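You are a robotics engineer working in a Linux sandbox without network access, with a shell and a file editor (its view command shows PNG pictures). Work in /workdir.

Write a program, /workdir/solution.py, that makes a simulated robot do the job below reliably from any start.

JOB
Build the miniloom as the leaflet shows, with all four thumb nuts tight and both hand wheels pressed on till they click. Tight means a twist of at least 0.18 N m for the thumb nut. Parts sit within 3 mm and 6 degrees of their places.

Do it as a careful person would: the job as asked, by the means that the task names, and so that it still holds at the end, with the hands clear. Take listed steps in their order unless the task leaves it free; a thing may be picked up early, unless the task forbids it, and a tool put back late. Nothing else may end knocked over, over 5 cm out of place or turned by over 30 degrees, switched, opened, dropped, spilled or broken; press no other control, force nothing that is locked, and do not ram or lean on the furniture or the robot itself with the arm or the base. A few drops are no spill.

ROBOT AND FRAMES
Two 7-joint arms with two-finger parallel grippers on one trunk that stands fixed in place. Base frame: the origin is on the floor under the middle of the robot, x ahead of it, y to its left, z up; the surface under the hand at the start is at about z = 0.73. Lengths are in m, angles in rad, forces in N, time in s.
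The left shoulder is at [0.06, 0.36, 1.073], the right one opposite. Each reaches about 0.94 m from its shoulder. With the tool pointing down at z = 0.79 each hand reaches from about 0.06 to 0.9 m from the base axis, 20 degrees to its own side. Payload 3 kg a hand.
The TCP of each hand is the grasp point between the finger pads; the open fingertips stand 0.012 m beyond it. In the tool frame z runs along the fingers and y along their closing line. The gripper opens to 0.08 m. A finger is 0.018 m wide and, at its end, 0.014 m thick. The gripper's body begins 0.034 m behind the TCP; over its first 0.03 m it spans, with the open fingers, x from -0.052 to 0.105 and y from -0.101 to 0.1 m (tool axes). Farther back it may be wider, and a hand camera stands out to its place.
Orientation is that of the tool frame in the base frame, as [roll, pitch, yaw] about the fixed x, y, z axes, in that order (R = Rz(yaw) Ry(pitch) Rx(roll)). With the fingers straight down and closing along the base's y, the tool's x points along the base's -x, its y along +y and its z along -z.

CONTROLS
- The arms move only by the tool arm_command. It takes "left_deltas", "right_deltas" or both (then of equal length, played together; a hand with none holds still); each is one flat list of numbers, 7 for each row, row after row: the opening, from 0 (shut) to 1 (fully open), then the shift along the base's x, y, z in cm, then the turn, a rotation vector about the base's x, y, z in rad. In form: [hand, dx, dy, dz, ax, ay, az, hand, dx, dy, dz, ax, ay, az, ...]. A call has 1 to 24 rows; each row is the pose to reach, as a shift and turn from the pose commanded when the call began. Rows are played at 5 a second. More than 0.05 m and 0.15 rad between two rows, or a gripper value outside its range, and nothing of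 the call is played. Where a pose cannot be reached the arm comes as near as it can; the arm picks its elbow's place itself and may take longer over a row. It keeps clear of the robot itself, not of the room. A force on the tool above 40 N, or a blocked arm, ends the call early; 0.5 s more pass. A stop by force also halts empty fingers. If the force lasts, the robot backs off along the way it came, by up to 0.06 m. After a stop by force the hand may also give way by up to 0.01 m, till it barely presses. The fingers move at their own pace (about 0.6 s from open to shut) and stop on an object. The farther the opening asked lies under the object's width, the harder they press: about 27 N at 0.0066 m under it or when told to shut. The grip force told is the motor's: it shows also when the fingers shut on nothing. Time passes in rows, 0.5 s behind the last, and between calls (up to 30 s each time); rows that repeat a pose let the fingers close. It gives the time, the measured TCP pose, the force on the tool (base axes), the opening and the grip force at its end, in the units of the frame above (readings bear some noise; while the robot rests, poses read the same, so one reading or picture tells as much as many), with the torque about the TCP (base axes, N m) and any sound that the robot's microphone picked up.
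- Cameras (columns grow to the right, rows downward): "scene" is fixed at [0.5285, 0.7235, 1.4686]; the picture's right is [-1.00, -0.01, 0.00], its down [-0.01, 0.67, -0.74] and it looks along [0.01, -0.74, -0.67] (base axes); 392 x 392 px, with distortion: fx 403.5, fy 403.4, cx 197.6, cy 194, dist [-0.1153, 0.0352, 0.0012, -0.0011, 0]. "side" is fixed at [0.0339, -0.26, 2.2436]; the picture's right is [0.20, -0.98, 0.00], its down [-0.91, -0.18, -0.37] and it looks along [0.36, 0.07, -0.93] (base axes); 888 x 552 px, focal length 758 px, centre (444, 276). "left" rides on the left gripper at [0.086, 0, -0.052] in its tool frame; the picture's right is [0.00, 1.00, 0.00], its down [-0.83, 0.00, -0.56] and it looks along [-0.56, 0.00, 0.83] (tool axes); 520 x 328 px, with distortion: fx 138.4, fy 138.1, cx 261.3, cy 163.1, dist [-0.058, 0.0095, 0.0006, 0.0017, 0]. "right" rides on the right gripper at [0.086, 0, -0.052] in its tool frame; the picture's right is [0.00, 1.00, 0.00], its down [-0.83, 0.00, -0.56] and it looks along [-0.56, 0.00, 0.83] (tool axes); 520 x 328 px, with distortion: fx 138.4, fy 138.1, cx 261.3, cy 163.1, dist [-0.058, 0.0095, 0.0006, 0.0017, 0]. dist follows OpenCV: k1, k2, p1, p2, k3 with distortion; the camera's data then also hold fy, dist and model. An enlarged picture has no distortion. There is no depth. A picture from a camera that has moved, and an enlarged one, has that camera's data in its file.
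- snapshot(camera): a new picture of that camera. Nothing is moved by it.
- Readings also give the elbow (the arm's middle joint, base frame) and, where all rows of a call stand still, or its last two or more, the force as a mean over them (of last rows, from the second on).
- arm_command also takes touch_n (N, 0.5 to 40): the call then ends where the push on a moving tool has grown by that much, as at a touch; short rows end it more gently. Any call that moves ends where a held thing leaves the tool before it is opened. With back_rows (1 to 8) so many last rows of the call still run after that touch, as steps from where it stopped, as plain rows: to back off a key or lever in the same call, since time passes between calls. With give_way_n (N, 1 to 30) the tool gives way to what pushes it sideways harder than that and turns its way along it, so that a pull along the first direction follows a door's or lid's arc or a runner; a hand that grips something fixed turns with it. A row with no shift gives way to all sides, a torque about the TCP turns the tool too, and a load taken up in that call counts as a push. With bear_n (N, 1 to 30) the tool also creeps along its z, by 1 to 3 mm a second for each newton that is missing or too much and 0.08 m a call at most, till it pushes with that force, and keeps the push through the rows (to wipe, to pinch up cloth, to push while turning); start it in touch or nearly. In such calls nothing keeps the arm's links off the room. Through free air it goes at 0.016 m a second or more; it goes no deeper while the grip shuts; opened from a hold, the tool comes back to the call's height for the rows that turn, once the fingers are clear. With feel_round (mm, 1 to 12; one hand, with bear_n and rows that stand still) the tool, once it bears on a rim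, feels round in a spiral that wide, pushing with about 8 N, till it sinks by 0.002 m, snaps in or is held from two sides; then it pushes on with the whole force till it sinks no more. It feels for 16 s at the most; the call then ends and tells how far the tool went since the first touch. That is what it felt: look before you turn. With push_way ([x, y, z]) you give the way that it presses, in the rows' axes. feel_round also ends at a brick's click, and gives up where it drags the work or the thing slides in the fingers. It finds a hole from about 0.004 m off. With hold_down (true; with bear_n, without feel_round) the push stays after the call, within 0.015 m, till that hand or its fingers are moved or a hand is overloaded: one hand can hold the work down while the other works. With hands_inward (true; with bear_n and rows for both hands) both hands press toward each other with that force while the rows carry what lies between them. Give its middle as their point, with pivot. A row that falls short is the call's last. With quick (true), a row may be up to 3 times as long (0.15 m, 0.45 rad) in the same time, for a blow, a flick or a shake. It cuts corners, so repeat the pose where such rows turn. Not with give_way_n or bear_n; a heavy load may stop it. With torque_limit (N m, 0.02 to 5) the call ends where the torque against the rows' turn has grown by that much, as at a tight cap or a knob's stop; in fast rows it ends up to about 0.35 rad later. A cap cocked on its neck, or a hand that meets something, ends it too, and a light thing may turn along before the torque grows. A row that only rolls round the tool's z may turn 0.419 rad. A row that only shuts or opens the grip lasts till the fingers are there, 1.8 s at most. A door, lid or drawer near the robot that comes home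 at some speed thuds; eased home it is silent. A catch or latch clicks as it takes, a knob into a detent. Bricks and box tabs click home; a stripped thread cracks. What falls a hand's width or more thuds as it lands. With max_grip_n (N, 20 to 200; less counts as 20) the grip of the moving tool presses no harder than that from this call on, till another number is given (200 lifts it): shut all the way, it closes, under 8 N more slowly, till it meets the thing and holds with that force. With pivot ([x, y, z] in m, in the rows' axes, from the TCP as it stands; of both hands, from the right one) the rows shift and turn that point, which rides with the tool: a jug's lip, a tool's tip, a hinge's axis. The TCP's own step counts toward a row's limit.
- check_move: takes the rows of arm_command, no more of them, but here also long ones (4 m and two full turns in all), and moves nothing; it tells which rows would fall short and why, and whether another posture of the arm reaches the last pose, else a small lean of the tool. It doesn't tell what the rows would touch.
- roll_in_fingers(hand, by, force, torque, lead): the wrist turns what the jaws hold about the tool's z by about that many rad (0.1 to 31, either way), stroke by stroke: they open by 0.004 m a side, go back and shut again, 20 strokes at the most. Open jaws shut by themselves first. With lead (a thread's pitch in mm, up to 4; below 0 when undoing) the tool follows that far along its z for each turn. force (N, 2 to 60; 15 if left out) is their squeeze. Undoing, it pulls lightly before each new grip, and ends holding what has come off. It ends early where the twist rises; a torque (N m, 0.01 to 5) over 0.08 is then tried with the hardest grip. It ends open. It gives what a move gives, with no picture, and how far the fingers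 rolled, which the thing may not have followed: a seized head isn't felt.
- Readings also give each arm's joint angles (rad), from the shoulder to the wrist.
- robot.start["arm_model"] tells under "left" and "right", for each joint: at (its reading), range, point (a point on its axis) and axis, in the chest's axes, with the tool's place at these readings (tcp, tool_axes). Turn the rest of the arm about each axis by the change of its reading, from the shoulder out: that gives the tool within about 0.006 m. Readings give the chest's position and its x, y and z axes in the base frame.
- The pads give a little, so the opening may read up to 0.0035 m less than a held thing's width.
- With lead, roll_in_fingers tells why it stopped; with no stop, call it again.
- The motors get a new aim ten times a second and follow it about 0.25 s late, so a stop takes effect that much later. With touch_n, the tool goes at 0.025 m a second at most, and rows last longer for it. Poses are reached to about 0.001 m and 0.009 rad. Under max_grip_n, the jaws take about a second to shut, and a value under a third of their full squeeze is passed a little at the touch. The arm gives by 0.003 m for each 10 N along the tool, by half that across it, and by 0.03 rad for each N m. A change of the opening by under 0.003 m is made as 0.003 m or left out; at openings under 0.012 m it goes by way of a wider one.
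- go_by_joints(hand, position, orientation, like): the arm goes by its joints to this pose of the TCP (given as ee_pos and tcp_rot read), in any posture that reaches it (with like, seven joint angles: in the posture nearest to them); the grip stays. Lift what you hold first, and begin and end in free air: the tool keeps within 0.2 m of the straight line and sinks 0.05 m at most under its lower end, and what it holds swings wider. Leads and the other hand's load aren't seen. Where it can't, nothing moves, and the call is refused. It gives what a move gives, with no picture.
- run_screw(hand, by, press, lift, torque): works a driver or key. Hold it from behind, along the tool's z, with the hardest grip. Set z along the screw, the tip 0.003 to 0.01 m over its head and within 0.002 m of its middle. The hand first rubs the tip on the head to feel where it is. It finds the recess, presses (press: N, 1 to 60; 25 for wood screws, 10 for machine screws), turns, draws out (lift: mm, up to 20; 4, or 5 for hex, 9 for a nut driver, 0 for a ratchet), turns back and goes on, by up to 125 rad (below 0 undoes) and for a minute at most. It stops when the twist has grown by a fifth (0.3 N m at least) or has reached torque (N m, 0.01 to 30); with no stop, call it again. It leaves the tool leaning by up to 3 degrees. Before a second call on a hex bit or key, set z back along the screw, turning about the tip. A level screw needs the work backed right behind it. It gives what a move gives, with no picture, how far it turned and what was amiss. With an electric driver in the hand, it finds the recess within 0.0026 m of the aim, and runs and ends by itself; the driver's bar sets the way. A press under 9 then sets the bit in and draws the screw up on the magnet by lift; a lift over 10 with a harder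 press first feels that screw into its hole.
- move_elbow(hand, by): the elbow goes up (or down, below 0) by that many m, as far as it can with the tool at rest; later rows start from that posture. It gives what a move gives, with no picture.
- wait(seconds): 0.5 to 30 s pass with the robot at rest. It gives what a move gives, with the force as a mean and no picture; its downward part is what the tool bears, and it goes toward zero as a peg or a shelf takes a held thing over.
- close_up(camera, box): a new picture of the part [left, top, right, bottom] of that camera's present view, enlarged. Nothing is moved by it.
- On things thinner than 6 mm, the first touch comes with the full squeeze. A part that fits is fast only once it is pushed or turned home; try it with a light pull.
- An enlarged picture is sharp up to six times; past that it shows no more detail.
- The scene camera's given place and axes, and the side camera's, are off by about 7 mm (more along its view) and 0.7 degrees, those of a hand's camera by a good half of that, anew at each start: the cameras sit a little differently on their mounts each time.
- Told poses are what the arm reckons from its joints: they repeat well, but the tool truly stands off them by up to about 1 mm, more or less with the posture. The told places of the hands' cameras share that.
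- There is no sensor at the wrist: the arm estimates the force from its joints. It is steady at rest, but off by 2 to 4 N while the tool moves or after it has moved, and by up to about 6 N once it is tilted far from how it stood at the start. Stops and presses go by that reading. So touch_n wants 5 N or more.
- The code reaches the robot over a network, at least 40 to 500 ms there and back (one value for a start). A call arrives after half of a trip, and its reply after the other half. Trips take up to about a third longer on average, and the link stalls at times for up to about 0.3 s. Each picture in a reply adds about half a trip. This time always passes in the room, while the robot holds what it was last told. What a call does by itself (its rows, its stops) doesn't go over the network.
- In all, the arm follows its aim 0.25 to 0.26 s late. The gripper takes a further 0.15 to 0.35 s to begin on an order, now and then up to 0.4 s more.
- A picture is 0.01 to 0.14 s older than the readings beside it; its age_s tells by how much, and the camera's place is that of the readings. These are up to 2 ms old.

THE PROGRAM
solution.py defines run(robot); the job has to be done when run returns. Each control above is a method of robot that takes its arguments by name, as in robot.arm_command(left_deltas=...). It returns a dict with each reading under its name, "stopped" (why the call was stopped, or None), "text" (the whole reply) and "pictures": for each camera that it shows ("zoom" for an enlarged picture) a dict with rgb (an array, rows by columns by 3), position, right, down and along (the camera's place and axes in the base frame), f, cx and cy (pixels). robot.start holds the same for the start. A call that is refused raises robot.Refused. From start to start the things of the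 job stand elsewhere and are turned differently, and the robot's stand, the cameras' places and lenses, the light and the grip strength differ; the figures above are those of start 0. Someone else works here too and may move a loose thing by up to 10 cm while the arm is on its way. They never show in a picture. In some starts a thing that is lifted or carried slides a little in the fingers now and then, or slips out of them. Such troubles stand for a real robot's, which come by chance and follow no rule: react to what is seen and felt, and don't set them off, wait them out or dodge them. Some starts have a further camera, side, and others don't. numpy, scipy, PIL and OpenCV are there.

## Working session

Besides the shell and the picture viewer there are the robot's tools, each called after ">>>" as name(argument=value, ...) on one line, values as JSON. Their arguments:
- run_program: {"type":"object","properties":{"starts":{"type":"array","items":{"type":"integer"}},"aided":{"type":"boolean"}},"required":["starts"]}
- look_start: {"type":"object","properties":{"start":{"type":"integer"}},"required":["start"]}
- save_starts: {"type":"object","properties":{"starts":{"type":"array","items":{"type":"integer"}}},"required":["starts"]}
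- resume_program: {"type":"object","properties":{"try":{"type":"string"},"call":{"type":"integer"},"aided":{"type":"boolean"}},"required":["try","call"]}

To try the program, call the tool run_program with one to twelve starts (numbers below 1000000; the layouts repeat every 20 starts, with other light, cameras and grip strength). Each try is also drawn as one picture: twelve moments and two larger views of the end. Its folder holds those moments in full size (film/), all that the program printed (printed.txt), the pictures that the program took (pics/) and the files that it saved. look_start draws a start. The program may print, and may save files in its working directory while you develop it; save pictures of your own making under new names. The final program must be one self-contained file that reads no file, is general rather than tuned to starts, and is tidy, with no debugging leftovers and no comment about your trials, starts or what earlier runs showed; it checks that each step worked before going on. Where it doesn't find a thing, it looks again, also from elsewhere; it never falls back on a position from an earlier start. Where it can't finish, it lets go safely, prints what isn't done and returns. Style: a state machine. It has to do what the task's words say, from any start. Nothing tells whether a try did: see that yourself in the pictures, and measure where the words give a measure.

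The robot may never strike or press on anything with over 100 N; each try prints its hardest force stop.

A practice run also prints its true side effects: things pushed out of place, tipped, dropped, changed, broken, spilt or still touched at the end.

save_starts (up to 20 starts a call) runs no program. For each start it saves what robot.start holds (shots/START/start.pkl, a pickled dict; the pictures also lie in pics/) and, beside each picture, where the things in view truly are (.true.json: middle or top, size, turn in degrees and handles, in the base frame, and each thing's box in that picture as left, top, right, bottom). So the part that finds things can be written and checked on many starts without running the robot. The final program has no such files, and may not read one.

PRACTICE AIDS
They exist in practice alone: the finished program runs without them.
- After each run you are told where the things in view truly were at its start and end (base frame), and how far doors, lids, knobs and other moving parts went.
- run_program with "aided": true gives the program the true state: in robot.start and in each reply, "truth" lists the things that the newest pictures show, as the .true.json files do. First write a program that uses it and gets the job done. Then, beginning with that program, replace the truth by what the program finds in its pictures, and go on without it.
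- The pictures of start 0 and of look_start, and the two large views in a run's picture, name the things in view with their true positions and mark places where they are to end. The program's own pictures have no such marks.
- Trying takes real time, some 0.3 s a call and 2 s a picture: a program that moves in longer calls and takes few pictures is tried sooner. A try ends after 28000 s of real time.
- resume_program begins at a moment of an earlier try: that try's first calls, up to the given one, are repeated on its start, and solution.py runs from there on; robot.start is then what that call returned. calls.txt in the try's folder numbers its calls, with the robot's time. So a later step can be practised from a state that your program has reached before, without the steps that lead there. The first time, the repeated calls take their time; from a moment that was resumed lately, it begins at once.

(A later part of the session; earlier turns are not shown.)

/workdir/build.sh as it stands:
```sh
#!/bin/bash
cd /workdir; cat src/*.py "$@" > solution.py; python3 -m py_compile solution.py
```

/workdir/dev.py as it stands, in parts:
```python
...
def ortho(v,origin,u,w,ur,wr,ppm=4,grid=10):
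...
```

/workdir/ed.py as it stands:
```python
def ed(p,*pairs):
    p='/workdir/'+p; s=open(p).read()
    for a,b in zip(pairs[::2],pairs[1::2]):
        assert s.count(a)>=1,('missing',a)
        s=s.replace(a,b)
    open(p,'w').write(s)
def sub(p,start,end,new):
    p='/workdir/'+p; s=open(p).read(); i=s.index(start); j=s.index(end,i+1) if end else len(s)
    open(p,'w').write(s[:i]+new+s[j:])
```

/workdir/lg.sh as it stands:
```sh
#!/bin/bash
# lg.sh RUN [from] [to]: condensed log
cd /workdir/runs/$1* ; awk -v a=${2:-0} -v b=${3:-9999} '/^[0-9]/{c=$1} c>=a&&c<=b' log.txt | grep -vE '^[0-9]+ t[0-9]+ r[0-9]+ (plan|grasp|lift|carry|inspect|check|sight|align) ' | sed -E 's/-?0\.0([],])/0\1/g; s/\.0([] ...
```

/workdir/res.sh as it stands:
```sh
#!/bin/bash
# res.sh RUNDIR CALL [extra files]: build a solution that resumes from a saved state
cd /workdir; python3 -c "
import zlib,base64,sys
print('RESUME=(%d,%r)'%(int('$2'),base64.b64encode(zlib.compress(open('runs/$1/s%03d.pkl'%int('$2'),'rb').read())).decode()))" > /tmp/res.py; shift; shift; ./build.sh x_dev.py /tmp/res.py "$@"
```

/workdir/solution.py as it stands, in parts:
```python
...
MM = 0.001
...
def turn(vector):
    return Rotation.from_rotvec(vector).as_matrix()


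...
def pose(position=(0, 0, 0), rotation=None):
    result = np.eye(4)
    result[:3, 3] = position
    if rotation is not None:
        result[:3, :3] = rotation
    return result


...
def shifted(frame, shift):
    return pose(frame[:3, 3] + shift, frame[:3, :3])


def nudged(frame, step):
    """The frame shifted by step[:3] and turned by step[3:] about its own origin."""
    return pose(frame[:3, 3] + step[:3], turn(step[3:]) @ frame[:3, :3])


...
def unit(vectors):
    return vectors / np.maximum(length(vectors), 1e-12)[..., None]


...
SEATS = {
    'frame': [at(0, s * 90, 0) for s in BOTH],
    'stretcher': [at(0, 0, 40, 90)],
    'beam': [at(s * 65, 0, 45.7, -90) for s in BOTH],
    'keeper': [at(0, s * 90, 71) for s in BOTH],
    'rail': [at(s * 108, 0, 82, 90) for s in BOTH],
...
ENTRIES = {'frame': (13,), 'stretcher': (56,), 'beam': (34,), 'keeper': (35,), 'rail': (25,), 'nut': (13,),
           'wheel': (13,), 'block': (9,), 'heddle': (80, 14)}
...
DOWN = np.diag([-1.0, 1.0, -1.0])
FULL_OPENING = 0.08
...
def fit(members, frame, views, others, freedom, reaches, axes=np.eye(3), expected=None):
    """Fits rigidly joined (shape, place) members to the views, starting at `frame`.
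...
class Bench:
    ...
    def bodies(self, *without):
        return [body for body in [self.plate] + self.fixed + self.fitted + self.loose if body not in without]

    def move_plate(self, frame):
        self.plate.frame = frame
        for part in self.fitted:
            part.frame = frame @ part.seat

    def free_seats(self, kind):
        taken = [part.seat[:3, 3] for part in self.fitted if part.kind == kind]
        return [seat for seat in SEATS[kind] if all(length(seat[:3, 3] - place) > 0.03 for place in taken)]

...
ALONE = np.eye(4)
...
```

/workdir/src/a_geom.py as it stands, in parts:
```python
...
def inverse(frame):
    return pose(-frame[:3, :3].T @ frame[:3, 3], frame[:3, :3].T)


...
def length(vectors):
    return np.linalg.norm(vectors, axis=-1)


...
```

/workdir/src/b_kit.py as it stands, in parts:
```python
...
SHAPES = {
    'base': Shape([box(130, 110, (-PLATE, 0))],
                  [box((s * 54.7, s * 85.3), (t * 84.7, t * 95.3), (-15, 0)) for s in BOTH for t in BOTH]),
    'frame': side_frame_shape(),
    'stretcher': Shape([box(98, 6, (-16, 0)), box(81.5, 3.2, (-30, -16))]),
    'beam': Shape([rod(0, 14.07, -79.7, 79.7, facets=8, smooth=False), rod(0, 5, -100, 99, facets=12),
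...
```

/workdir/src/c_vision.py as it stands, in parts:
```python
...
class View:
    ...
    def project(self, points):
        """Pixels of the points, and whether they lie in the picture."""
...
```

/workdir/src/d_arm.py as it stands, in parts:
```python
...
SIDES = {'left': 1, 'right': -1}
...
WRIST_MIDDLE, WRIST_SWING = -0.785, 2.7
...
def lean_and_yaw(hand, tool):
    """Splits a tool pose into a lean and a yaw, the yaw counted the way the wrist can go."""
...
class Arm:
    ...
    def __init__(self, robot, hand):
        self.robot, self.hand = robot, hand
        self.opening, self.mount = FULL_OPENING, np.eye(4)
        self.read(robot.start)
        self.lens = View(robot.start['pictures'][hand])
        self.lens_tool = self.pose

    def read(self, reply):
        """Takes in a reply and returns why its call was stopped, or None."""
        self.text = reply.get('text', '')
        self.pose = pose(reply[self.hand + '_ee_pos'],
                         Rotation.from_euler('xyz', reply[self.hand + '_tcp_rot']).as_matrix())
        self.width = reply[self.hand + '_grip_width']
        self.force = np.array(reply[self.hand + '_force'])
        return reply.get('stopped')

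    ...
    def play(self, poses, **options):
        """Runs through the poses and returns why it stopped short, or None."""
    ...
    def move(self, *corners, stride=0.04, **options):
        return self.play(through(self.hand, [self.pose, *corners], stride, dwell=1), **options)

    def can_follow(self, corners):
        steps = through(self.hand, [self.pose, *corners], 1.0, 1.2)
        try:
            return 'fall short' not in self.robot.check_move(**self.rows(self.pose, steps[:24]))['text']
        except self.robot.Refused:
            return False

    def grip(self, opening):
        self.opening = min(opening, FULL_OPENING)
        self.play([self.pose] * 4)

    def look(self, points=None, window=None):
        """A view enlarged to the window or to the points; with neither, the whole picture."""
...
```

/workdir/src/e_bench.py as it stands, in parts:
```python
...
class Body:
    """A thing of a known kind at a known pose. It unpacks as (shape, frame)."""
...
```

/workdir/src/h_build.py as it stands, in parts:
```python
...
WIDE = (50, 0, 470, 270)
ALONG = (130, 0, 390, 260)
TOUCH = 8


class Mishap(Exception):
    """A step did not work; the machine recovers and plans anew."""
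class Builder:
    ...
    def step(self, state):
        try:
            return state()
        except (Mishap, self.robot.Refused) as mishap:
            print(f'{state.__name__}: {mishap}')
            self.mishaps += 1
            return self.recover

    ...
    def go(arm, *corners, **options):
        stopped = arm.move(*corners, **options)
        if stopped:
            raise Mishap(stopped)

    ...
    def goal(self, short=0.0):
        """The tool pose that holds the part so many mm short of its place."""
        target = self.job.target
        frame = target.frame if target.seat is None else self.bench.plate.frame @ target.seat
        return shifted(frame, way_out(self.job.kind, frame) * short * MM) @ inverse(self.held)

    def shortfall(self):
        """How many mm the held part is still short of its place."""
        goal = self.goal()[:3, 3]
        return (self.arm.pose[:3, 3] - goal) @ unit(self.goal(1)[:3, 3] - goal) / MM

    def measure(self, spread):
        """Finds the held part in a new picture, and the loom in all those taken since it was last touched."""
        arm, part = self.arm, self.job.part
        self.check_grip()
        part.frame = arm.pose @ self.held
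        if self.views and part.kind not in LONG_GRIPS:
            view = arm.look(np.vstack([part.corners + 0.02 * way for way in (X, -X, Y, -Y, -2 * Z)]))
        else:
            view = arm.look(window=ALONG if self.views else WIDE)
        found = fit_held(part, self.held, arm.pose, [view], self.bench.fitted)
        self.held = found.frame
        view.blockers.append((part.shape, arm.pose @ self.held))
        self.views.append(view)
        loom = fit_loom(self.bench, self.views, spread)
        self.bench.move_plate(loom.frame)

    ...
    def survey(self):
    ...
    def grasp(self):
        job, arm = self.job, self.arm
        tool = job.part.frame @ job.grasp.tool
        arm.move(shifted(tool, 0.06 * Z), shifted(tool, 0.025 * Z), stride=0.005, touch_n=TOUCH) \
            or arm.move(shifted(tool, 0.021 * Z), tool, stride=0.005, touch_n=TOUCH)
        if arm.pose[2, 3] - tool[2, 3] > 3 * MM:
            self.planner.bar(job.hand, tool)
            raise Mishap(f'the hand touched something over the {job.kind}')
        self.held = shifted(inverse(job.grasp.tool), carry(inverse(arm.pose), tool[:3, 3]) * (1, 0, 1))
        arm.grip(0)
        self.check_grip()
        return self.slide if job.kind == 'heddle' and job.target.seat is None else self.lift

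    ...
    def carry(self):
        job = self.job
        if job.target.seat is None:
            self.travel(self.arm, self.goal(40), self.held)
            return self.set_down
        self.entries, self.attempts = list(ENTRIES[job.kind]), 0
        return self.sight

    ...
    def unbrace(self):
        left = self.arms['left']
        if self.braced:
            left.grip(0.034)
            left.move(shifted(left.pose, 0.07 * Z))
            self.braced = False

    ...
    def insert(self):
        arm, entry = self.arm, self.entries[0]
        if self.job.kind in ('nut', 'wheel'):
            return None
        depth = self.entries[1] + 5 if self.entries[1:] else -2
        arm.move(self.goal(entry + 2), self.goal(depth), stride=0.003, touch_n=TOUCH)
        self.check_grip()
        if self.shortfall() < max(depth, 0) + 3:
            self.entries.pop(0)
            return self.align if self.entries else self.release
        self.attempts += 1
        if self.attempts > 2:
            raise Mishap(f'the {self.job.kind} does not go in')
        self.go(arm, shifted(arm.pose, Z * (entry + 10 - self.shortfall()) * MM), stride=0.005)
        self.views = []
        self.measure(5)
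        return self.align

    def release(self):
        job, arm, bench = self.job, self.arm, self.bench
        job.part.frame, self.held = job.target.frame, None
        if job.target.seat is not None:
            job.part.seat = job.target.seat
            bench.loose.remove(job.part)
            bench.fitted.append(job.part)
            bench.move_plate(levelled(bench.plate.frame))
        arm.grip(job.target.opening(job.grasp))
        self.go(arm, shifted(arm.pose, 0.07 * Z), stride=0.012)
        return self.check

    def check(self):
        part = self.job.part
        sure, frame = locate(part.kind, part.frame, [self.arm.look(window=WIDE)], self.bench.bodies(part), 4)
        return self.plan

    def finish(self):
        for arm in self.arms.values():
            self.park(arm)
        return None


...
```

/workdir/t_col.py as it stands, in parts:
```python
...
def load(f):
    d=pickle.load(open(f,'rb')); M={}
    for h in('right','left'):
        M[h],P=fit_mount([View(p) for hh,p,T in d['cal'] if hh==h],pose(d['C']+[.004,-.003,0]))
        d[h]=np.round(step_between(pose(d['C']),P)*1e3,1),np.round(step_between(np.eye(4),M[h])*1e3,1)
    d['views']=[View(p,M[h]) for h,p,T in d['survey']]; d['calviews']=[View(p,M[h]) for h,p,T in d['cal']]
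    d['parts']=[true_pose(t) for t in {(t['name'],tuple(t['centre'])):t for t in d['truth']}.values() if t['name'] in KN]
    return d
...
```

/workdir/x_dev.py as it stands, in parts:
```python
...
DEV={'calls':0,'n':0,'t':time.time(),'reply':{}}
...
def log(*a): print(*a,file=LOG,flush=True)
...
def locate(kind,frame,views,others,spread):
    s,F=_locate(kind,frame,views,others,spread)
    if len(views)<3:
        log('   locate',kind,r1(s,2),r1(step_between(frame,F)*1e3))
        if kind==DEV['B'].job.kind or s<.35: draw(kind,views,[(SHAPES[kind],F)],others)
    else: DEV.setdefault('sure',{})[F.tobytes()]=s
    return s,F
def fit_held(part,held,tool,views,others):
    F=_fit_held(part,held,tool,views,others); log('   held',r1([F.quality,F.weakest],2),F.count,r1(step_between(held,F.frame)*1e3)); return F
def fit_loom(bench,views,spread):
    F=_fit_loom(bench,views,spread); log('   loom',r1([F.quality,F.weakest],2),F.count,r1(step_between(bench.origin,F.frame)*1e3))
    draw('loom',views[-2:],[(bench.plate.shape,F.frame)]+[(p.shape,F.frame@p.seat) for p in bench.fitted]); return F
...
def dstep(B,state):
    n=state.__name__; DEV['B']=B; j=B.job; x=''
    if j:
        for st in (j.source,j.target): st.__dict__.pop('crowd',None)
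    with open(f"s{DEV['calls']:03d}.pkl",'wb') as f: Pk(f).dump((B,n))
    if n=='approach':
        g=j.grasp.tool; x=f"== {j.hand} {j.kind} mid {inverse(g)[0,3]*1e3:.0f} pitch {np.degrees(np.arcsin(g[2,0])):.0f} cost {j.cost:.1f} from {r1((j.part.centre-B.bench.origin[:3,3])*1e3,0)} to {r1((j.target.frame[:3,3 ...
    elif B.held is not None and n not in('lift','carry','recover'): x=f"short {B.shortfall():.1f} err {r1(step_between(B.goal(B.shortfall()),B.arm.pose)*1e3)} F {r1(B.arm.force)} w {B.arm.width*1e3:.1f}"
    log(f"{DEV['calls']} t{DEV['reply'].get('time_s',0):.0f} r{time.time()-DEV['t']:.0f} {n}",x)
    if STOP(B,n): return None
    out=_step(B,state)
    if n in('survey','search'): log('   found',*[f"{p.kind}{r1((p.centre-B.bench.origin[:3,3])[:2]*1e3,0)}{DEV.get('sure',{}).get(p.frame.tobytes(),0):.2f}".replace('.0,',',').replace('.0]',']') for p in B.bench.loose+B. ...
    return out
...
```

```bash
cd /workdir && python3 - <<'E'
from ed import *
ed('src/d_arm.py',
"""        self.opening, self.mount = FULL_OPENING, np.eye(4)
""","""        self.opening, self.mount, self.sounds = FULL_OPENING, np.eye(4), ''
""",
"""        self.text = reply.get('text', '')
""","""        self.sounds += ' '.join(line for line in reply['text'].splitlines() if line.startswith('heard'))
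        self.roll = SIDES[self.hand] * (WRIST_MIDDLE - reply[self.hand + '_joint angles'][6])
""",
"""    def can_follow(self""",'''    def twist(self, angle, sink=0.0, swing=0.41, **options):
        """Lowers the upright tool by `sink`, then turns it clockwise as seen from above."""
        steps = np.linspace(0, -angle, int(abs(angle) / swing) + 2)
        return self.play([nudged(self.pose, np.r_[-sink * Z, step * Z]) for step in steps], **options)

    def can_follow(self''')
ed('src/h_build.py',
"TOUCH = 8\n","TOUCH, FIRM_PUSH = 8, 31\nTIGHT, THREAD_PITCH, STROKE = 0.25, 1.0, 2.4\n",
"""        if self.job.kind in ('nut', 'wheel'):
            return None
""","",
"""        if self.shortfall() < max(depth, 0) + 3:
            self.entries.pop(0)
            return self.align if self.entries else self.release
""","""        if self.shortfall() < max(depth, 0) + {'nut': 9.5, 'wheel': 4}.get(kind, 3):
            self.entries.pop(0)
            self.attempts, self.proofs, self.height = 0, 0, self.shortfall()
            return self.align if self.entries else {'nut': self.screw, 'wheel': self.press}.get(kind, self.release)
""",
"arm, entry = self.arm, self.entries[0]","arm, kind, entry = self.arm, self.job.kind, self.entries[0]",
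"shifted(arm.pose, Z * (entry + 10 - self.shortfall()) * MM)","shifted(arm.pose, self.outward() * (entry + 10 - self.shortfall()) * MM)",
"""        goal = self.goal()[:3, 3]
        return (self.arm.pose[:3, 3] - goal) @ unit(self.goal(1)[:3, 3] - goal) / MM
""","""        return (self.arm.pose[:3, 3] - self.goal()[:3, 3]) @ self.outward() / MM
""",
"""    def shortfall(self):""","""    def outward(self):
        return unit(self.goal(1)[:3, 3] - self.goal()[:3, 3])

    def shortfall(self):""",
"""    def release(self):""",'''    def screw(self):
        """One stroke of the wrist. A nut is tight once it has twice in a row withstood the twist."""
        arm = self.arm
        arm.grip(0)
        withstood = self.height < 2.2 and arm.twist(0.3, swing=0.03, torque_limit=TIGHT)
        self.proofs, self.attempts = self.proofs + 1 if withstood else 0, self.attempts + 1
        angle = min(STROKE - arm.roll, 0.8 if withstood else np.inf)
        arm.twist(angle, 0.8 * MM, 0.1 if withstood else 0.41)
        self.height = max(self.height - THREAD_PITCH * angle / (2 * np.pi), 0.3)
        arm.grip(0.037)
        if self.proofs == 2:
            return self.release
        if self.attempts > 18:
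            raise Mishap('the nut does not come tight')
        return self.regrip

    def regrip(self):
        """Turns the open hand back and sees how far the nut has come."""
        arm, nut = self.arm, self.job.part
        if not self.proofs:
            arm.twist(-STROKE - arm.roll)
        nut.frame = self.goal(self.height) @ self.held
        if self.attempts % 2:
            view = arm.look(carry(nut.frame, 2 * nut.shape.corners))
            found = fit([(nut.shape, ALONE)], nut.frame, [view], [], (0.3, 0.3, 4, 0.1, 0.1, 0.1), (4, 3, 2, 1, 1))
            if found.quality > 0.5:
                self.height = max(self.height + 0.7 * (found.frame[2, 3] - nut.frame[2, 3]) / MM, 0.3)
        above = self.goal(self.height) @ self.held @ self.job.grasp.tool
        arm.play([pose(above[:3, 3], turn(Z * lean_and_yaw(arm.hand, arm.pose)[1]) @ DOWN)])
        return self.screw

    def press(self):
        """Pushes the wheel along its axle till it clicks; if it does not, again with the shut fingertips."""
        arm, out = self.arm, self.outward()
        while 'snap' not in arm.sounds and arm.force @ out < FIRM_PUSH + 2 * self.attempts and self.shortfall() > -30:
            if arm.move(shifted(arm.pose, -2 * MM * out), stride=MM):
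                break
        arm.move(shifted(arm.pose, out * (arm.force @ out) * 0.45 * MM), stride=0.003)
        if 'snap' in arm.sounds:
            return self.release
        self.attempts += 1
        if self.attempts > 2:
            raise Mishap('the wheel does not click')
        if self.attempts == 1:
            arm.grip(0.055)
            self.go(arm, shifted(self.goal(25), -0.002 * Z), stride=0.008)
            arm.grip(0)
            arm.move(shifted(self.goal(-10), -0.002 * Z), stride=0.003, touch_n=TOUCH)
        return self.press

    def release(self):''',
"""        self.go(arm, shifted(arm.pose, 0.07 * Z), stride=0.012)
""","""        self.go(arm, shifted(arm.pose, 0.015 * out), shifted(arm.pose, 0.015 * out + 0.055 * Z), stride=0.012)
        self.unbrace()
""",
"""        job, arm, bench = self.job, self.arm, self.bench
        job.part.frame, self.held""","""        job, arm, bench, out = self.job, self.arm, self.bench, self.outward()
        job.part.frame, self.held""",
"""        self.entries, self.attempts = list(ENTRIES[job.kind]), 0
""","""        self.entries, self.attempts, self.arm.sounds = list(ENTRIES[job.kind]), 0, ''
""",
"""        part = self.job.part
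        sure, frame = locate(part.kind, part.frame, [self.arm.look(window=WIDE)], self.bench.bodies(part), 4)
""","""        part, views = self.job.part, [self.arm.look(window=WIDE)]
        if part.seat is not None:
            self.bench.move_plate(fit_loom(self.bench, views, 6).frame)
        sure, frame = locate(part.kind, part.frame, views, self.bench.bodies(part), 4)
""",
"""        found = fit_held(part, self.held, arm.pose, [view], self.bench.fitted)
        self.held = found.frame
""","""        found = fit_held(part, self.held, arm.pose, [view], self.bench.fitted)
        self.held = found.frame
""",
"""    def finish(self):
""","""    def finish(self):
        print('not fitted:', [kind for kind in SEATS for _ in self.bench.free_seats(kind)])
""")
ed('x_dev.py',"""    log(f"{DEV['calls']} t""","""    if n in('screw','regrip','release') and j.kind=='nut': x+=f" h {B.height:.1f} proofs {B.proofs} roll {B.arm.roll:.1f} gf {DEV['reply'][B.arm.hand+'_gripper_force']}"
    log(f"{DEV['calls']} t""")
E
./res.sh 014_start16 247 && python3 - <<'E'
import re
s=open('/workdir/solution.py').read()
s+='''
def EXP(B,n):
    B.braced=False
    for a in B.arms.values(): a.sounds=''; a.read(B.robot.start)
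    return getattr(B,n)
'''
open('/workdir/solution.py','w').write(s)
E
./lg.sh 014 235 250
```

```text
   locate nut 0.74 [0.8 -1 -0.1 0 0 72.2]
   held [0.69 0.59] 54 [-0.8 -0.2 -0.4 0.1 1 0]
   loom [0.76 0.69] 516 [-0.3 1 0 -1.9 0.8 3.6]
   held [0.62 0.51] 55 [-0.4 -0.2 0.1 0.1 5 0]
   loom [0.77 0.73] 563 [0 1.3 -0.2 -1.8 1.2 1]
247 t515 r538 insert short 18.3 err [0.3 0.2 0 -4.1 5.2 2.9] F [0.4 0 0.4] w 24.8
```

```bash
cd /workdir && python3 - <<'E'
from ed import *
ed('src/h_build.py',
"""        found = fit_held(part, self.held, arm.pose, [view], self.bench.fitted)
        self.held = found.frame
""","""        if part.kind != 'nut':
            self.held = fit_held(part, self.held, arm.pose, [view], self.bench.fitted).frame
""",
"""        self.held = shifted(inverse(job.grasp.tool), carry(inverse(arm.pose), tool[:3, 3]) * (1, 0, 1))
""","""        centred = (job.kind == 'nut', True, False)
        self.held = shifted(inverse(job.grasp.tool), np.where(centred, 0, carry(inverse(arm.pose), tool[:3, 3])))
""")
E
cat > /tmp/e.py <<'E'
def EXP(B,n):
    B.braced=False; B.held=inverse(B.job.grasp.tool)
    for a in B.arms.values(): a.sounds=''; a.roll=0
    s=getattr(B,n)
    while s and s.__name__!='plan': s=B.step(s)
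    b=B.bench
    for p in [p for p in b.loose if p.kind=='nut']: b.loose.remove(p); b.fixed.append(p)
    for seat in b.free_seats('nut'): b.fitted.append(Body('nut',b.plate.frame@seat,seat))
    while s and s.__name__!='press': s=B.step(s)
    global FIRM_PUSH
    FIRM_PUSH=5; s=B.step(s); FIRM_PUSH=31
    return s
E
./res.sh 014_start16 247 /tmp/e.py
```

```text
(no output)
```

>>> resume_program(try="014_start16", call=247)

```text
start 16: the program ran to its end; ended at 972 s after 229 calls; force stops 0; side effects: sl heddle is still touched; picture: runs/018_start16/film.png
truly, at the start (base frame, m): side frame middle [0.63, 0.095, 0.79], turned -90.0 degrees; keeper strip middle [0.634, 0.147, 0.735], turned -89.0 degrees; cross rail middle [0.618, 0.191, 0.736], turned 2.0 degrees; loom beam middle [0.659, 0.269, 0.743], turned -92.0 degrees; heddle block middle [0.524, 0.252, 0.76], turned -19.0 degrees; side frame middle [0.63, -0.265, 0.79], turned -90.0 degrees; keeper strip middle [0.657, -0.311, 0.735], turned -91.0 degrees; cross rail middle [0.542, -0.579, 0.736], turned 10.0 degrees; loom beam middle [0.732, -0.395, 0.743], turned -77.0 degrees; heddle block middle [0.414, -0.19, 0.76], turned -142.0 degrees; stretcher middle [0.63, 0.318, 0.747], turned 0.0 degrees; small heddle middle [0.63, -0.488, 0.773], turned 0.0 degrees; thumb nut middle [0.434, 0.23, 0.736], turned 140.0 degrees; thumb nut middle [0.43, -0.04, 0.736], turned -142.0 degrees; hand wheel middle [0.45, 0.29, 0.761], turned 90.0 degrees; thumb nut middle [0.522, -0.388, 0.736], turned -128.0 degrees
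truly, at the end (base frame, m): side frame middle [0.605, 0.007, 0.794], turned 89.0 degrees; keeper strip middle [0.605, 0.008, 0.821], turned -91.0 degrees; cross rail middle [0.497, -0.082, 0.832], turned -90.0 degrees; loom beam middle [0.539, -0.088, 0.795], turned -1.0 degrees; heddle block middle [0.605, 0.008, 0.848], turned -91.0 degrees; side frame middle [0.603, -0.173, 0.794], turned -91.0 degrees; keeper strip middle [0.604, -0.172, 0.821], turned 89.0 degrees; cross rail middle [0.712, -0.084, 0.832], turned 89.0 degrees; loom beam middle [0.669, -0.089, 0.795], turned -1.0 degrees; heddle block middle [0.604, -0.173, 0.848], turned -90.0 degrees; stretcher middle [0.605, -0.083, 0.775], turned 89.0 degrees; small heddle middle [0.605, -0.082, 0.841], turned 90.0 degrees; thumb nut middle [0.434, 0.23, 0.736], turned 140.0 degrees; thumb nut middle [0.43, -0.04, 0.736], turned -142.0 degrees; hand wheel middle [0.668, -0.192, 0.795], turned 179.0 degrees; thumb nut middle [0.522, -0.388, 0.736], turned -128.0 degrees
insert: the heddle does not go in
```

```bash
cd /workdir; ./lg.sh 018 | grep -v regrip
```

```text
247 t0 r0 insert short 18.0 err [0 -1.1 0 1.8 5.4 2.8] F [0.4 0 0.4] w 24.8
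   stop: stopped in row 8 (right hand): touch
248 t518 r8 screw short 5.5 err [-0.1 0.1 0 -3.2 0.4 2.8] F [0.1 -0.1 2] w 24.8 h 5.5 proofs 0 roll 0.3 gf 39.5
254 t529 r44 screw short 6.7 err [-0.5 -0.7 0 1.1 4.9 2447.8] F [-0.1 -0.5 -0.7] w 36.8 h 6.6 proofs 0 roll -2.0 gf 0.1
259 t540 r87 screw short 5.7 err [0.3 0.3 0 5.9 6 2464.8] F [-0.8 0 2.3] w 36.8 h 5.9 proofs 0 roll -2.0 gf 0.1
265 t552 r132 screw short 5.5 err [-0.4 0.4 0 3.2 11.2 2487.8] F [2.1 0.9 0.3] w 36.8 h 5.6 proofs 0 roll -2.1 gf 0.1
270 t563 r170 screw short 4.8 err [-0.4 -0.2 0 2.7 5.8 2508.8] F [-0.7 -0.6 1] w 36.8 h 4.9 proofs 0 roll -2.1 gf 0.1
276 t575 r206 screw short 4.2 err [0 -0.4 0 0.2 2.5 2506.8] F [0.6 -1.1 0.6] w 36.8 h 4.4 proofs 0 roll -2.1 gf 0.0
281 t586 r247 screw short 4.1 err [-0.6 -0.7 0 2.9 1.6 2506.8] F [-1 -0.7 0.4] w 36.8 h 3.7 proofs 0 roll -2.1 gf 0.2
287 t597 r288 screw short 2.5 err [0.5 0.4 0 4.7 8 2534.8] F [0.3 -0.6 0.5] w 36.8 h 3.0 proofs 0 roll -2.1 gf 0.2
292 t609 r331 screw short 2.4 err [0.2 0.4 0 -2.4 3.3 2559.8] F [0.4 -0.3 1] w 36.8 h 2.3 proofs 0 roll -2.1 gf 0.1
298 t621 r370 screw short 1.2 err [-0.6 -0.6 0 -1.7 5.8 2569.8] F [-0.1 0.5 0.8] w 36.8 h 1.5 proofs 0 roll -2.1 gf 0.0
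   stop: stopped in row 4 (right hand): the torque grew by the amount asked; the commanded pose is now the measured one
303 t630 r398 screw short 0.7 err [0.2 -0.3 0 1.4 -1.4 1754.8] F [0.1 0.1 0.2] w 36.8 h 1.3 proofs 1 roll -1.3 gf 0.1
   stop: stopped in row 3 (right hand): the torque grew by the amount asked; the commanded pose is now the measured one
307 t638 r425 release short -0.1 err [-0.3 -0.5 0 0.6 -1.5 942.8] F [0.2 -0.3 1.2] w 36.8 h 1.2 proofs 2 roll -0.5 gf 0.1
   loom [0.88 0.86] 448 [-0.8 1.4 -1 -1.1 2.2 3.5]
   locate nut 0.81 [-0.4 0.2 0 0 0 24.2]
310 t642 r429 approach == right wheel mid -5 pitch -34 cost 2.2 from [-156 -392 11] to [-65 -106 45] 
   locate wheel 0.83 [0.5 2.2 -0.1 0 0 24.2]
   held [0.93 0.9] 103 [-1.6 -1.3 -1 0.2 0.8 -0.1]
   loom [0.86 0.83] 232 [-0.4 -0.1 -0.2 0.5 -0.8 10.1]
321 t662 r450 brace short 32.2 err [-0.2 0 1.5 -7.1 5 -9.1] F [-2.4 -2.1 2.1] w 40.8
   held [0.97 0.96] 100 [-0.2 -0.1 0.1 0 2.4 -0.1]
   loom [0.79 0.74] 256 [-0.5 0 -0.1 0.4 -1 9.9]
327 t676 r485 insert short 17.6 err [0.7 0 0.3 -3.3 -2.2 -2.3] F [-1.9 -3.7 1] w 40.8
328 t679 r501 press short -1.5 err [0 0 -0.1 3.7 3.6 -1] F [-1.6 -4 -0.1] w 40.8
   stop: stopped in row 5 (right hand): touch
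334 t690 r555 press short 16.7 err [0.2 0 -1.9 -0.3 1.2 6.2] F [-1.2 -2.8 1.5] w 0.0
   heard: heard: snap
342 t703 r627 release short 13.3 err [0 0 -1.6 -0.3 1 4.1] F [-0.7 -4.8 2.1] w 0.0
   loom [0.79 0.7] 417 [-1.3 2.6 -1.6 1 -0.8 -1.4]
   locate wheel 0.88 [-0.5 4.1 0.2 0 0 -4.3]
347 t711 r656 approach == right wheel mid -5 pitch -34 cost 2.5 from [-155 378 11] to [64 -105 44] 
   check: right hand would fall short: row 2 3 4 (row 2: joint 1 2 at its end (1 is at the shoulder); short by 0.069 m and 0.052 rad; another posture of the arm reaches t
350 t719 r662 approach == right wheel mid -6 pitch -28 cost 2.6 from [-155 378 11] to [64 -105 44] 
   check: right hand would fall short: row 2 3 4 (row 2: joint 1 2 at its end (1 is at the shoulder); short by 0.08 m and 0.052 rad; another posture of the arm reaches th
351 t719 r665 approach == left block mid 0 pitch 0 cost 0.6 from [-82 337 -11] to [-72 298 -11] ASIDE
   locate block 0.75 [0.1 0.9 -0.3 0 0 -15]
363 t750 r689 set_down short 40.6 err [0.6 0 0 1.6 0 3.6] F [-0.1 -1.7 0.3] w 16.0
364 t753 r694 release short -0.0 err [-0.1 0.3 0 1.6 0 -5.6] F [-0.5 -0.2 4.7] w 16.0
   locate block 0.92 [-0.3 0.1 -0.1 0 0 1.9]
367 t757 r698 approach == right wheel mid -6 pitch -29 cost 1.8 from [-155 378 11] to [64 -105 44] 
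   locate wheel 0.78 [0.7 1.2 -0.2 0 0 -14.9]
   held [0.97 0.94] 100 [-2.2 -0.8 -1.6 0.1 1.4 0]
   loom [0.71 0.62] 227 [-1.1 1.4 -0.2 -0.1 1.3 -17.4]
382 t792 r729 brace short 31.1 err [2.5 0 1 -1.9 -2.8 16.3] F [-1.1 -2.1 1.4] w 40.8
   held [0.99 0.98] 100 [0 0.2 -0.2 0 1.4 0]
   loom [0.76 0.7] 241 [-1.1 1.3 -0.2 0 1.1 -18.8]
388 t806 r760 insert short 18.3 err [0.1 0 0.3 4.6 3.6 2.4] F [-1.1 -3.9 -0.5] w 40.8
389 t810 r778 press short -1.9 err [0.1 0 -0.3 -4.5 -2.5 -1.2] F [1.4 -3.9 1.5] w 40.8
   heard: heard: snap
396 t820 r849 release short -5.2 err [0.6 0 -0.2 -6.5 -2.4 -4.2] F [2.6 -2.9 0.6] w 40.8
   loom [0.71 0.6] 404 [-1.3 2.4 0.2 0.2 -0.4 -4.5]
   locate wheel 0.84 [-0.2 0.8 -0.1 0 0 -45.2]
401 t829 r885 approach == left block mid 0 pitch 0 cost 0.6 from [-72 298 -11] to [-1 92 76] 
   locate block 0.93 [0.1 0.1 -0.3 0 0 -1]
   held [0.96 0.88] 72 [-0.2 -0.5 -0.8 0.1 2 -0.7]
   loom [0.97 0.94] 324 [-0.7 2.6 0.9 -1.8 1 -12.8]
   held [0.96 0.9] 80 [0.2 0.1 -0.2 0.3 0.7 0.7]
   loom [0.97 0.91] 385 [-0.6 2.6 0.9 -1.5 1.1 -13.4]
416 t857 r916 insert short 14.2 err [0.2 -0.1 0 2.8 4.5 4.8] F [0.7 0.5 -0.3] w 16.0
417 t860 r926 release short -0.2 err [-0.1 -0.1 0 -2.5 -0.4 -2.2] F [-0.7 0.3 6] w 16.0
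   loom [0.83 0.61] 519 [-0.7 2.7 0.7 -2.1 0.6 -11.4]
   locate block 0.71 [-0.5 0.2 0 0 0 7.6]
420 t865 r934 approach == right block mid 0 pitch 0 cost 1.1 from [-191 -106 -11] to [-2 -87 77] 
   locate block 0.97 [1.8 1.6 -0.3 0 0 -8.8]
   held [0.87 0.78] 77 [-1.2 -0.2 -0.4 0.4 -4 -0.1]
   loom [0.86 0.81] 454 [-1.2 3.1 -0.1 0 0.2 -8.3]
   held [0.93 0.91] 76 [0.6 -0.3 -0.3 0.1 7.7 0.1]
   loom [0.92 0.85] 666 [-1.4 3.1 -0.4 -1.6 1 -8.4]
435 t896 r964 insert short 14.8 err [1.1 -0.6 0 -2.2 2.1 1.2] F [-0.3 -1.5 1.6] w 36.0
   stop: stopped in row 7 (right hand): touch
   held [0.89 0.75] 94 [0 0 0.2 0.5 1.6 -0.1]
   loom [0.84 0.76] 433 [-0.9 3 -0.3 -0.5 0.5 -7.7]
   held [0.93 0.89] 94 [0 0.3 -0.4 0 2.8 0.3]
   loom [0.9 0.83] 672 [-1.3 3.2 -0.3 -1.8 1.4 -8.2]
440 t904 r982 insert short 14.2 err [0.6 0 0 -4.4 -1.8 -0.1] F [0.2 -2 1.1] w 36.0
   stop: stopped in row 6 (right hand): touch
   held [0.85 0.75] 76 [0.1 -0.1 0.4 -0.3 1.5 0.3]
   loom [0.84 0.79] 409 [-1 3 -0.3 -0.1 0 -8.4]
   held [0.93 0.88] 76 [-0.5 -0.1 0.1 0.1 -1.3 0]
   loom [0.91 0.86] 662 [-1.2 3.2 -0.3 -1.6 0.9 -8.7]
445 t910 r996 insert short 13.9 err [-0.1 -0.2 0 7.3 -1.4 1.1] F [0.2 -1.1 0] w 36.0
446 t913 r1007 release short -0.3 err [1 0.8 0 -3.7 -3.4 -0.9] F [1.7 0.3 4.9] w 36.0
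   loom [0.93 0.92] 610 [-1.4 3.2 -0.4 -0.1 1.4 -6]
   locate block 0.68 [0.3 0.2 -0.1 0 0 -13]
449 t918 r1017 approach == right heddle mid -25 pitch 0 cost 0.6 from [24 -403 64] to [-1 3 130] 
   locate heddle 1.0 [0.4 -0.4 0.1 0 0 5.5]
   held [0.96 0.78] 94 [0.1 -0.3 -0.2 -0.1 4.7 -1.1]
   loom [0.73 0.52] 400 [-0.4 2.5 -0.1 -1.6 0.1 -6.4]
   held [0.93 0.71] 82 [0 -0.1 -0.2 -0.2 3.9 -0.4]
   loom [0.81 0.68] 872 [-0.5 2.4 -0.2 -2.5 0.5 -6.8]
461 t942 r1038 insert short 85.0 err [-0.1 -0.2 0 -1.1 1.4 5.1] F [-1.3 0.6 1.2] w 7.2
   held [1 0.8] 80 [0.3 0.1 -0.2 0.1 2.2 -0.2]
   loom [0.86 0.78] 1334 [-0.7 2.4 -0.5 -3 3.3 -6.4]
465 t952 r1054 insert short 19.8 err [-0.5 -0.5 0 3.1 -6.7 -4.1] F [-0.7 1 -1.1] w 7.2
   stop: stopped in row 10 (right hand): touch
   held [1 0.83] 91 [-0.3 0.1 -0.1 0 1.8 -0.4]
   loom [0.88 0.8] 462 [-0.3 2.8 0 -1.6 3.4 -6.8]
   held [1 0.8] 81 [0.1 0.1 -0.1 0.1 1.6 0]
   loom [0.92 0.85] 915 [-0.6 2.7 -0.4 -2 5.7 -6.5]
470 t960 r1068 insert short 19.8 err [-0.6 -0.2 0 -8.1 -1.9 4.5] F [-0.9 0 1] w 7.2
   stop: stopped in row 10 (right hand): touch
   held [0.93 0.77] 93 [0 0.1 -0.1 0.2 2 0.1]
   loom [0.82 0.71] 456 [-0.1 2.4 0.3 -1.8 3.2 -6.2]
   held [1 0.81] 83 [0.1 0 -0.1 0.1 0.7 -0.1]
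   loom [0.91 0.84] 912 [-0.4 2.5 -0.5 -2.7 7 -6.2]
475 t968 r1093 insert short 20.5 err [-0.5 -0.2 0 1.8 -5.6 -3.9] F [-0.9 -1.2 1.1] w 7.2
   stop: stopped in row 10 (right hand): touch
476 t972 r1105 recover 
```

```bash
cd /workdir && ls runs/018_start16/*.jpg | tail -22 | xargs -n1 basename | tr '\n' ' '; cat mont.py; python3 - <<'E'
import cv2,numpy as np,glob
d='/workdir/runs/018_start16/'
a=cv2.imread(sorted(glob.glob(d+'o*_loom.jpg'))[-1]); b=cv2.imread(glob.glob(d+'o42[3-9]_block.jpg')[0])
cv2.imwrite('/tmp/v.jpg',np.vstack([a,b]))
E
```

```text
o408_block.jpg o414_loom.jpg o416_loom.jpg o420_block.jpg o420_loom.jpg o427_block.jpg o433_loom.jpg o435_loom.jpg o438_loom.jpg o440_loom.jpg o443_loom.jpg o445_loom.jpg o449_block.jpg o449_loom.jpg o453_heddle.jpg o459_loom.jpg o461_loom.jpg o465_loom.jpg o468_loom.jpg o470_loom.jpg o473_loom.jpg o475_loom.jpg import cv2,sys,numpy as np,os
def mont(fs,out,cols=3,w=520,h=328):
    ims=[]
    for f in fs:
        im=cv2.imread(f) if isinstance(f,str) else f
        s=min(w/im.shape[1],h/im.shape[0])
        if abs(s-1)>0.01: im=cv2.resize(im,None,fx=s,fy=s,interpolation=cv2.INTER_AREA if s<1 else cv2.INTER_CUBIC)
        c=np.zeros((h,w,3),np.uint8); c[:im.shape[0],:im.shape[1]]=im[:h,:w]
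        if isinstance(f,str): cv2.putText(c,os.path.basename(f)[:-4],(3,14),0,0.5,(0,255,255),1)
        ims.append(c)
    while len(ims)%cols: ims.append(np.zeros((h,w,3),np.uint8))
    cv2.imwrite(out,np.vstack([np.hstack(ims[i:i+cols]) for i in range(0,len(ims),cols)]))
if __name__=='__main__':
    mont(sys.argv[3:],sys.argv[1],int(sys.argv[2]))
```

View /tmp/v.jpg

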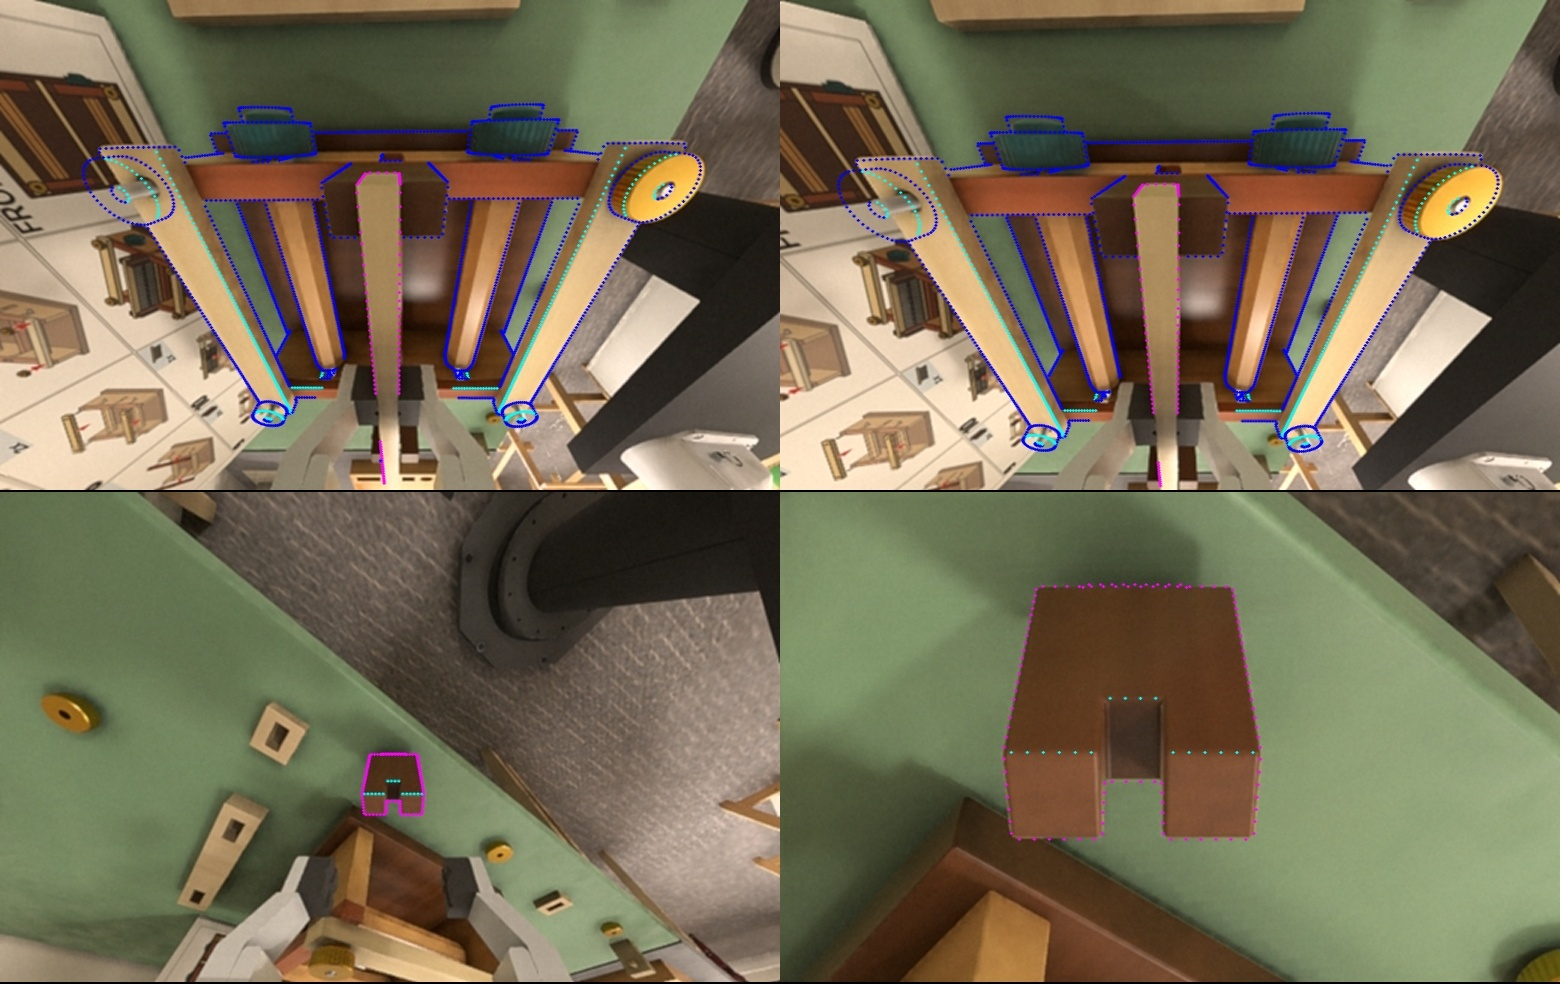

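```bash
cd /workdir && cat > /tmp/t.py <<'E'
import sys; sys.path.insert(0,'/workdir')
from dev import *
import pickle
d=pickle.load(open('/workdir/runs/007_start7/survey.pkl','rb'))
print(type(d), d.keys() if isinstance(d,dict) else len(d))
E
python3 /tmp/t.py; cat t_col.py | head -30; ls runs/014_start16/pics | grep png | head -30 | tr '\n' ' '
```

```text
<class 'dict'> dict_keys(['C', 'truth', 'cal', 'survey', 'first'])
from dev import *
import pickle
KN={'side frame':'frame','keeper strip':'keeper','cross rail':'rail','loom beam':'beam','heddle block':'block','stretcher':'stretcher','small heddle':'heddle','thumb nut':'nut','hand wheel':'wheel'}
def true_pose(t):
    k=KN[t['name']]; yaw=t['yaw']+{'frame':90,'keeper':90,'beam':-90,'block':90,'wheel':180}.get(k,0)
    R=turn(Z*np.radians(yaw)); c=SHAPES[k].corners; mid=(c.min(0)+c.max(0))/2
    return k,pose(np.array(t['centre'])-R@mid,R)
def load(f):
    d=pickle.load(open(f,'rb')); M={}
    for h in('right','left'):
        M[h],P=fit_mount([View(p) for hh,p,T in d['cal'] if hh==h],pose(d['C']+[.004,-.003,0]))
        d[h]=np.round(step_between(pose(d['C']),P)*1e3,1),np.round(step_between(np.eye(4),M[h])*1e3,1)
    d['views']=[View(p,M[h]) for h,p,T in d['survey']]; d['calviews']=[View(p,M[h]) for h,p,T in d['cal']]
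    d['parts']=[true_pose(t) for t in {(t['name'],tuple(t['centre'])):t for t in d['truth']}.values() if t['name'] in KN]
    return d
if __name__=='__main__':
  from collections import defaultdict
  S=defaultdict(list)
  for f in sorted(glob.glob('runs/*/survey.pkl')):
    d=load(f); print(f,*d['right'],*d['left'],len(d['parts']),{t['name'] for t in d['truth']}-set(KN))
    B=[(SHAPES[k],T) for k,T in d['parts']]; out=[]
    for i,(k,T) in enumerate(d['parts']+[('base',pose(d['C']))]+[(k,pose(d['C'])@T) for k,T in RESTS]):
        oth=B[:i]+B[i+1:]
        F=fit([(SHAPES[k],np.eye(4))],T,d['views'],oth,(5,5,.1,.01,.01,3),(4,3,2,1.5))
        out.append(f"{k[:7]}:{F.quality:.2f}/{F.weakest:.2f}"+(str(np.round(step_between(T,F.frame)[:2]*1e3,1)) if 'rest' in k or k=='wheel' else ''))
        sh=SHAPES[k]; lo,hi=sh.corners.min(0),sh.corners.max(0); P=lo+np.random.rand(600,3)*(hi-lo); P=carry(T,P[sh.distance(P)<-.003][:40])
        for v in d['views']:
            px,ok=v.project(P); ok&=v.unhidden(P,oth)
            if ok.sum()>10: S[k].append(np.median(sample(tints(v),px[ok][None])[0],0))
    if '18' in f or '7/' in f: print(' '.join(out))
000_left.png 000_right.png 000_scene.png 000_side.png 004_right.png 007_zoom.png 009_zoom.png 012_zoom.png 014_zoom.png 020_zoom.png 023_zoom.png 025_zoom.png 028_zoom.png 030_zoom.png 033_zoom.png 035_zoom.png 038_zoom.png 042_zoom.png 045_zoom.png 047_zoom.png 050_zoom.png 052_zoom.png 055_zoom.png 064_zoom.png 072_zoom.png 074_zoom.png 079_zoom.png 088_zoom.png 097_zoom.png 099_zoom.png 
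```

```bash
cd /workdir && cat > /tmp/t.py <<'E'
import sys; sys.path.insert(0,'/workdir')
from t_col import *
d=load('/workdir/runs/007_start7/survey.pkl')
T=[T for k,T in d['parts'] if k=='heddle'][0]
vs=sorted(d['views']+d['calviews'],key=lambda v:-abs(unit(v.eye-T[:3,3])[1])*v.project(carry(T,SHAPES['heddle'].corners))[1].all()*v.focal[0]/length(v.eye-T[:3,3]))
ims=[ortho(v,carry(T,[0,.004*np.sign((v.eye-T[:3,3])@T[:3,1]),0]),T[:3,0],Z,(-110,110),(-90,10),5) for v in vs[:2]]
cv2.imwrite('/tmp/v.jpg',np.vstack(ims))
E
python3 /tmp/t.py
```

```text
(no output)
```

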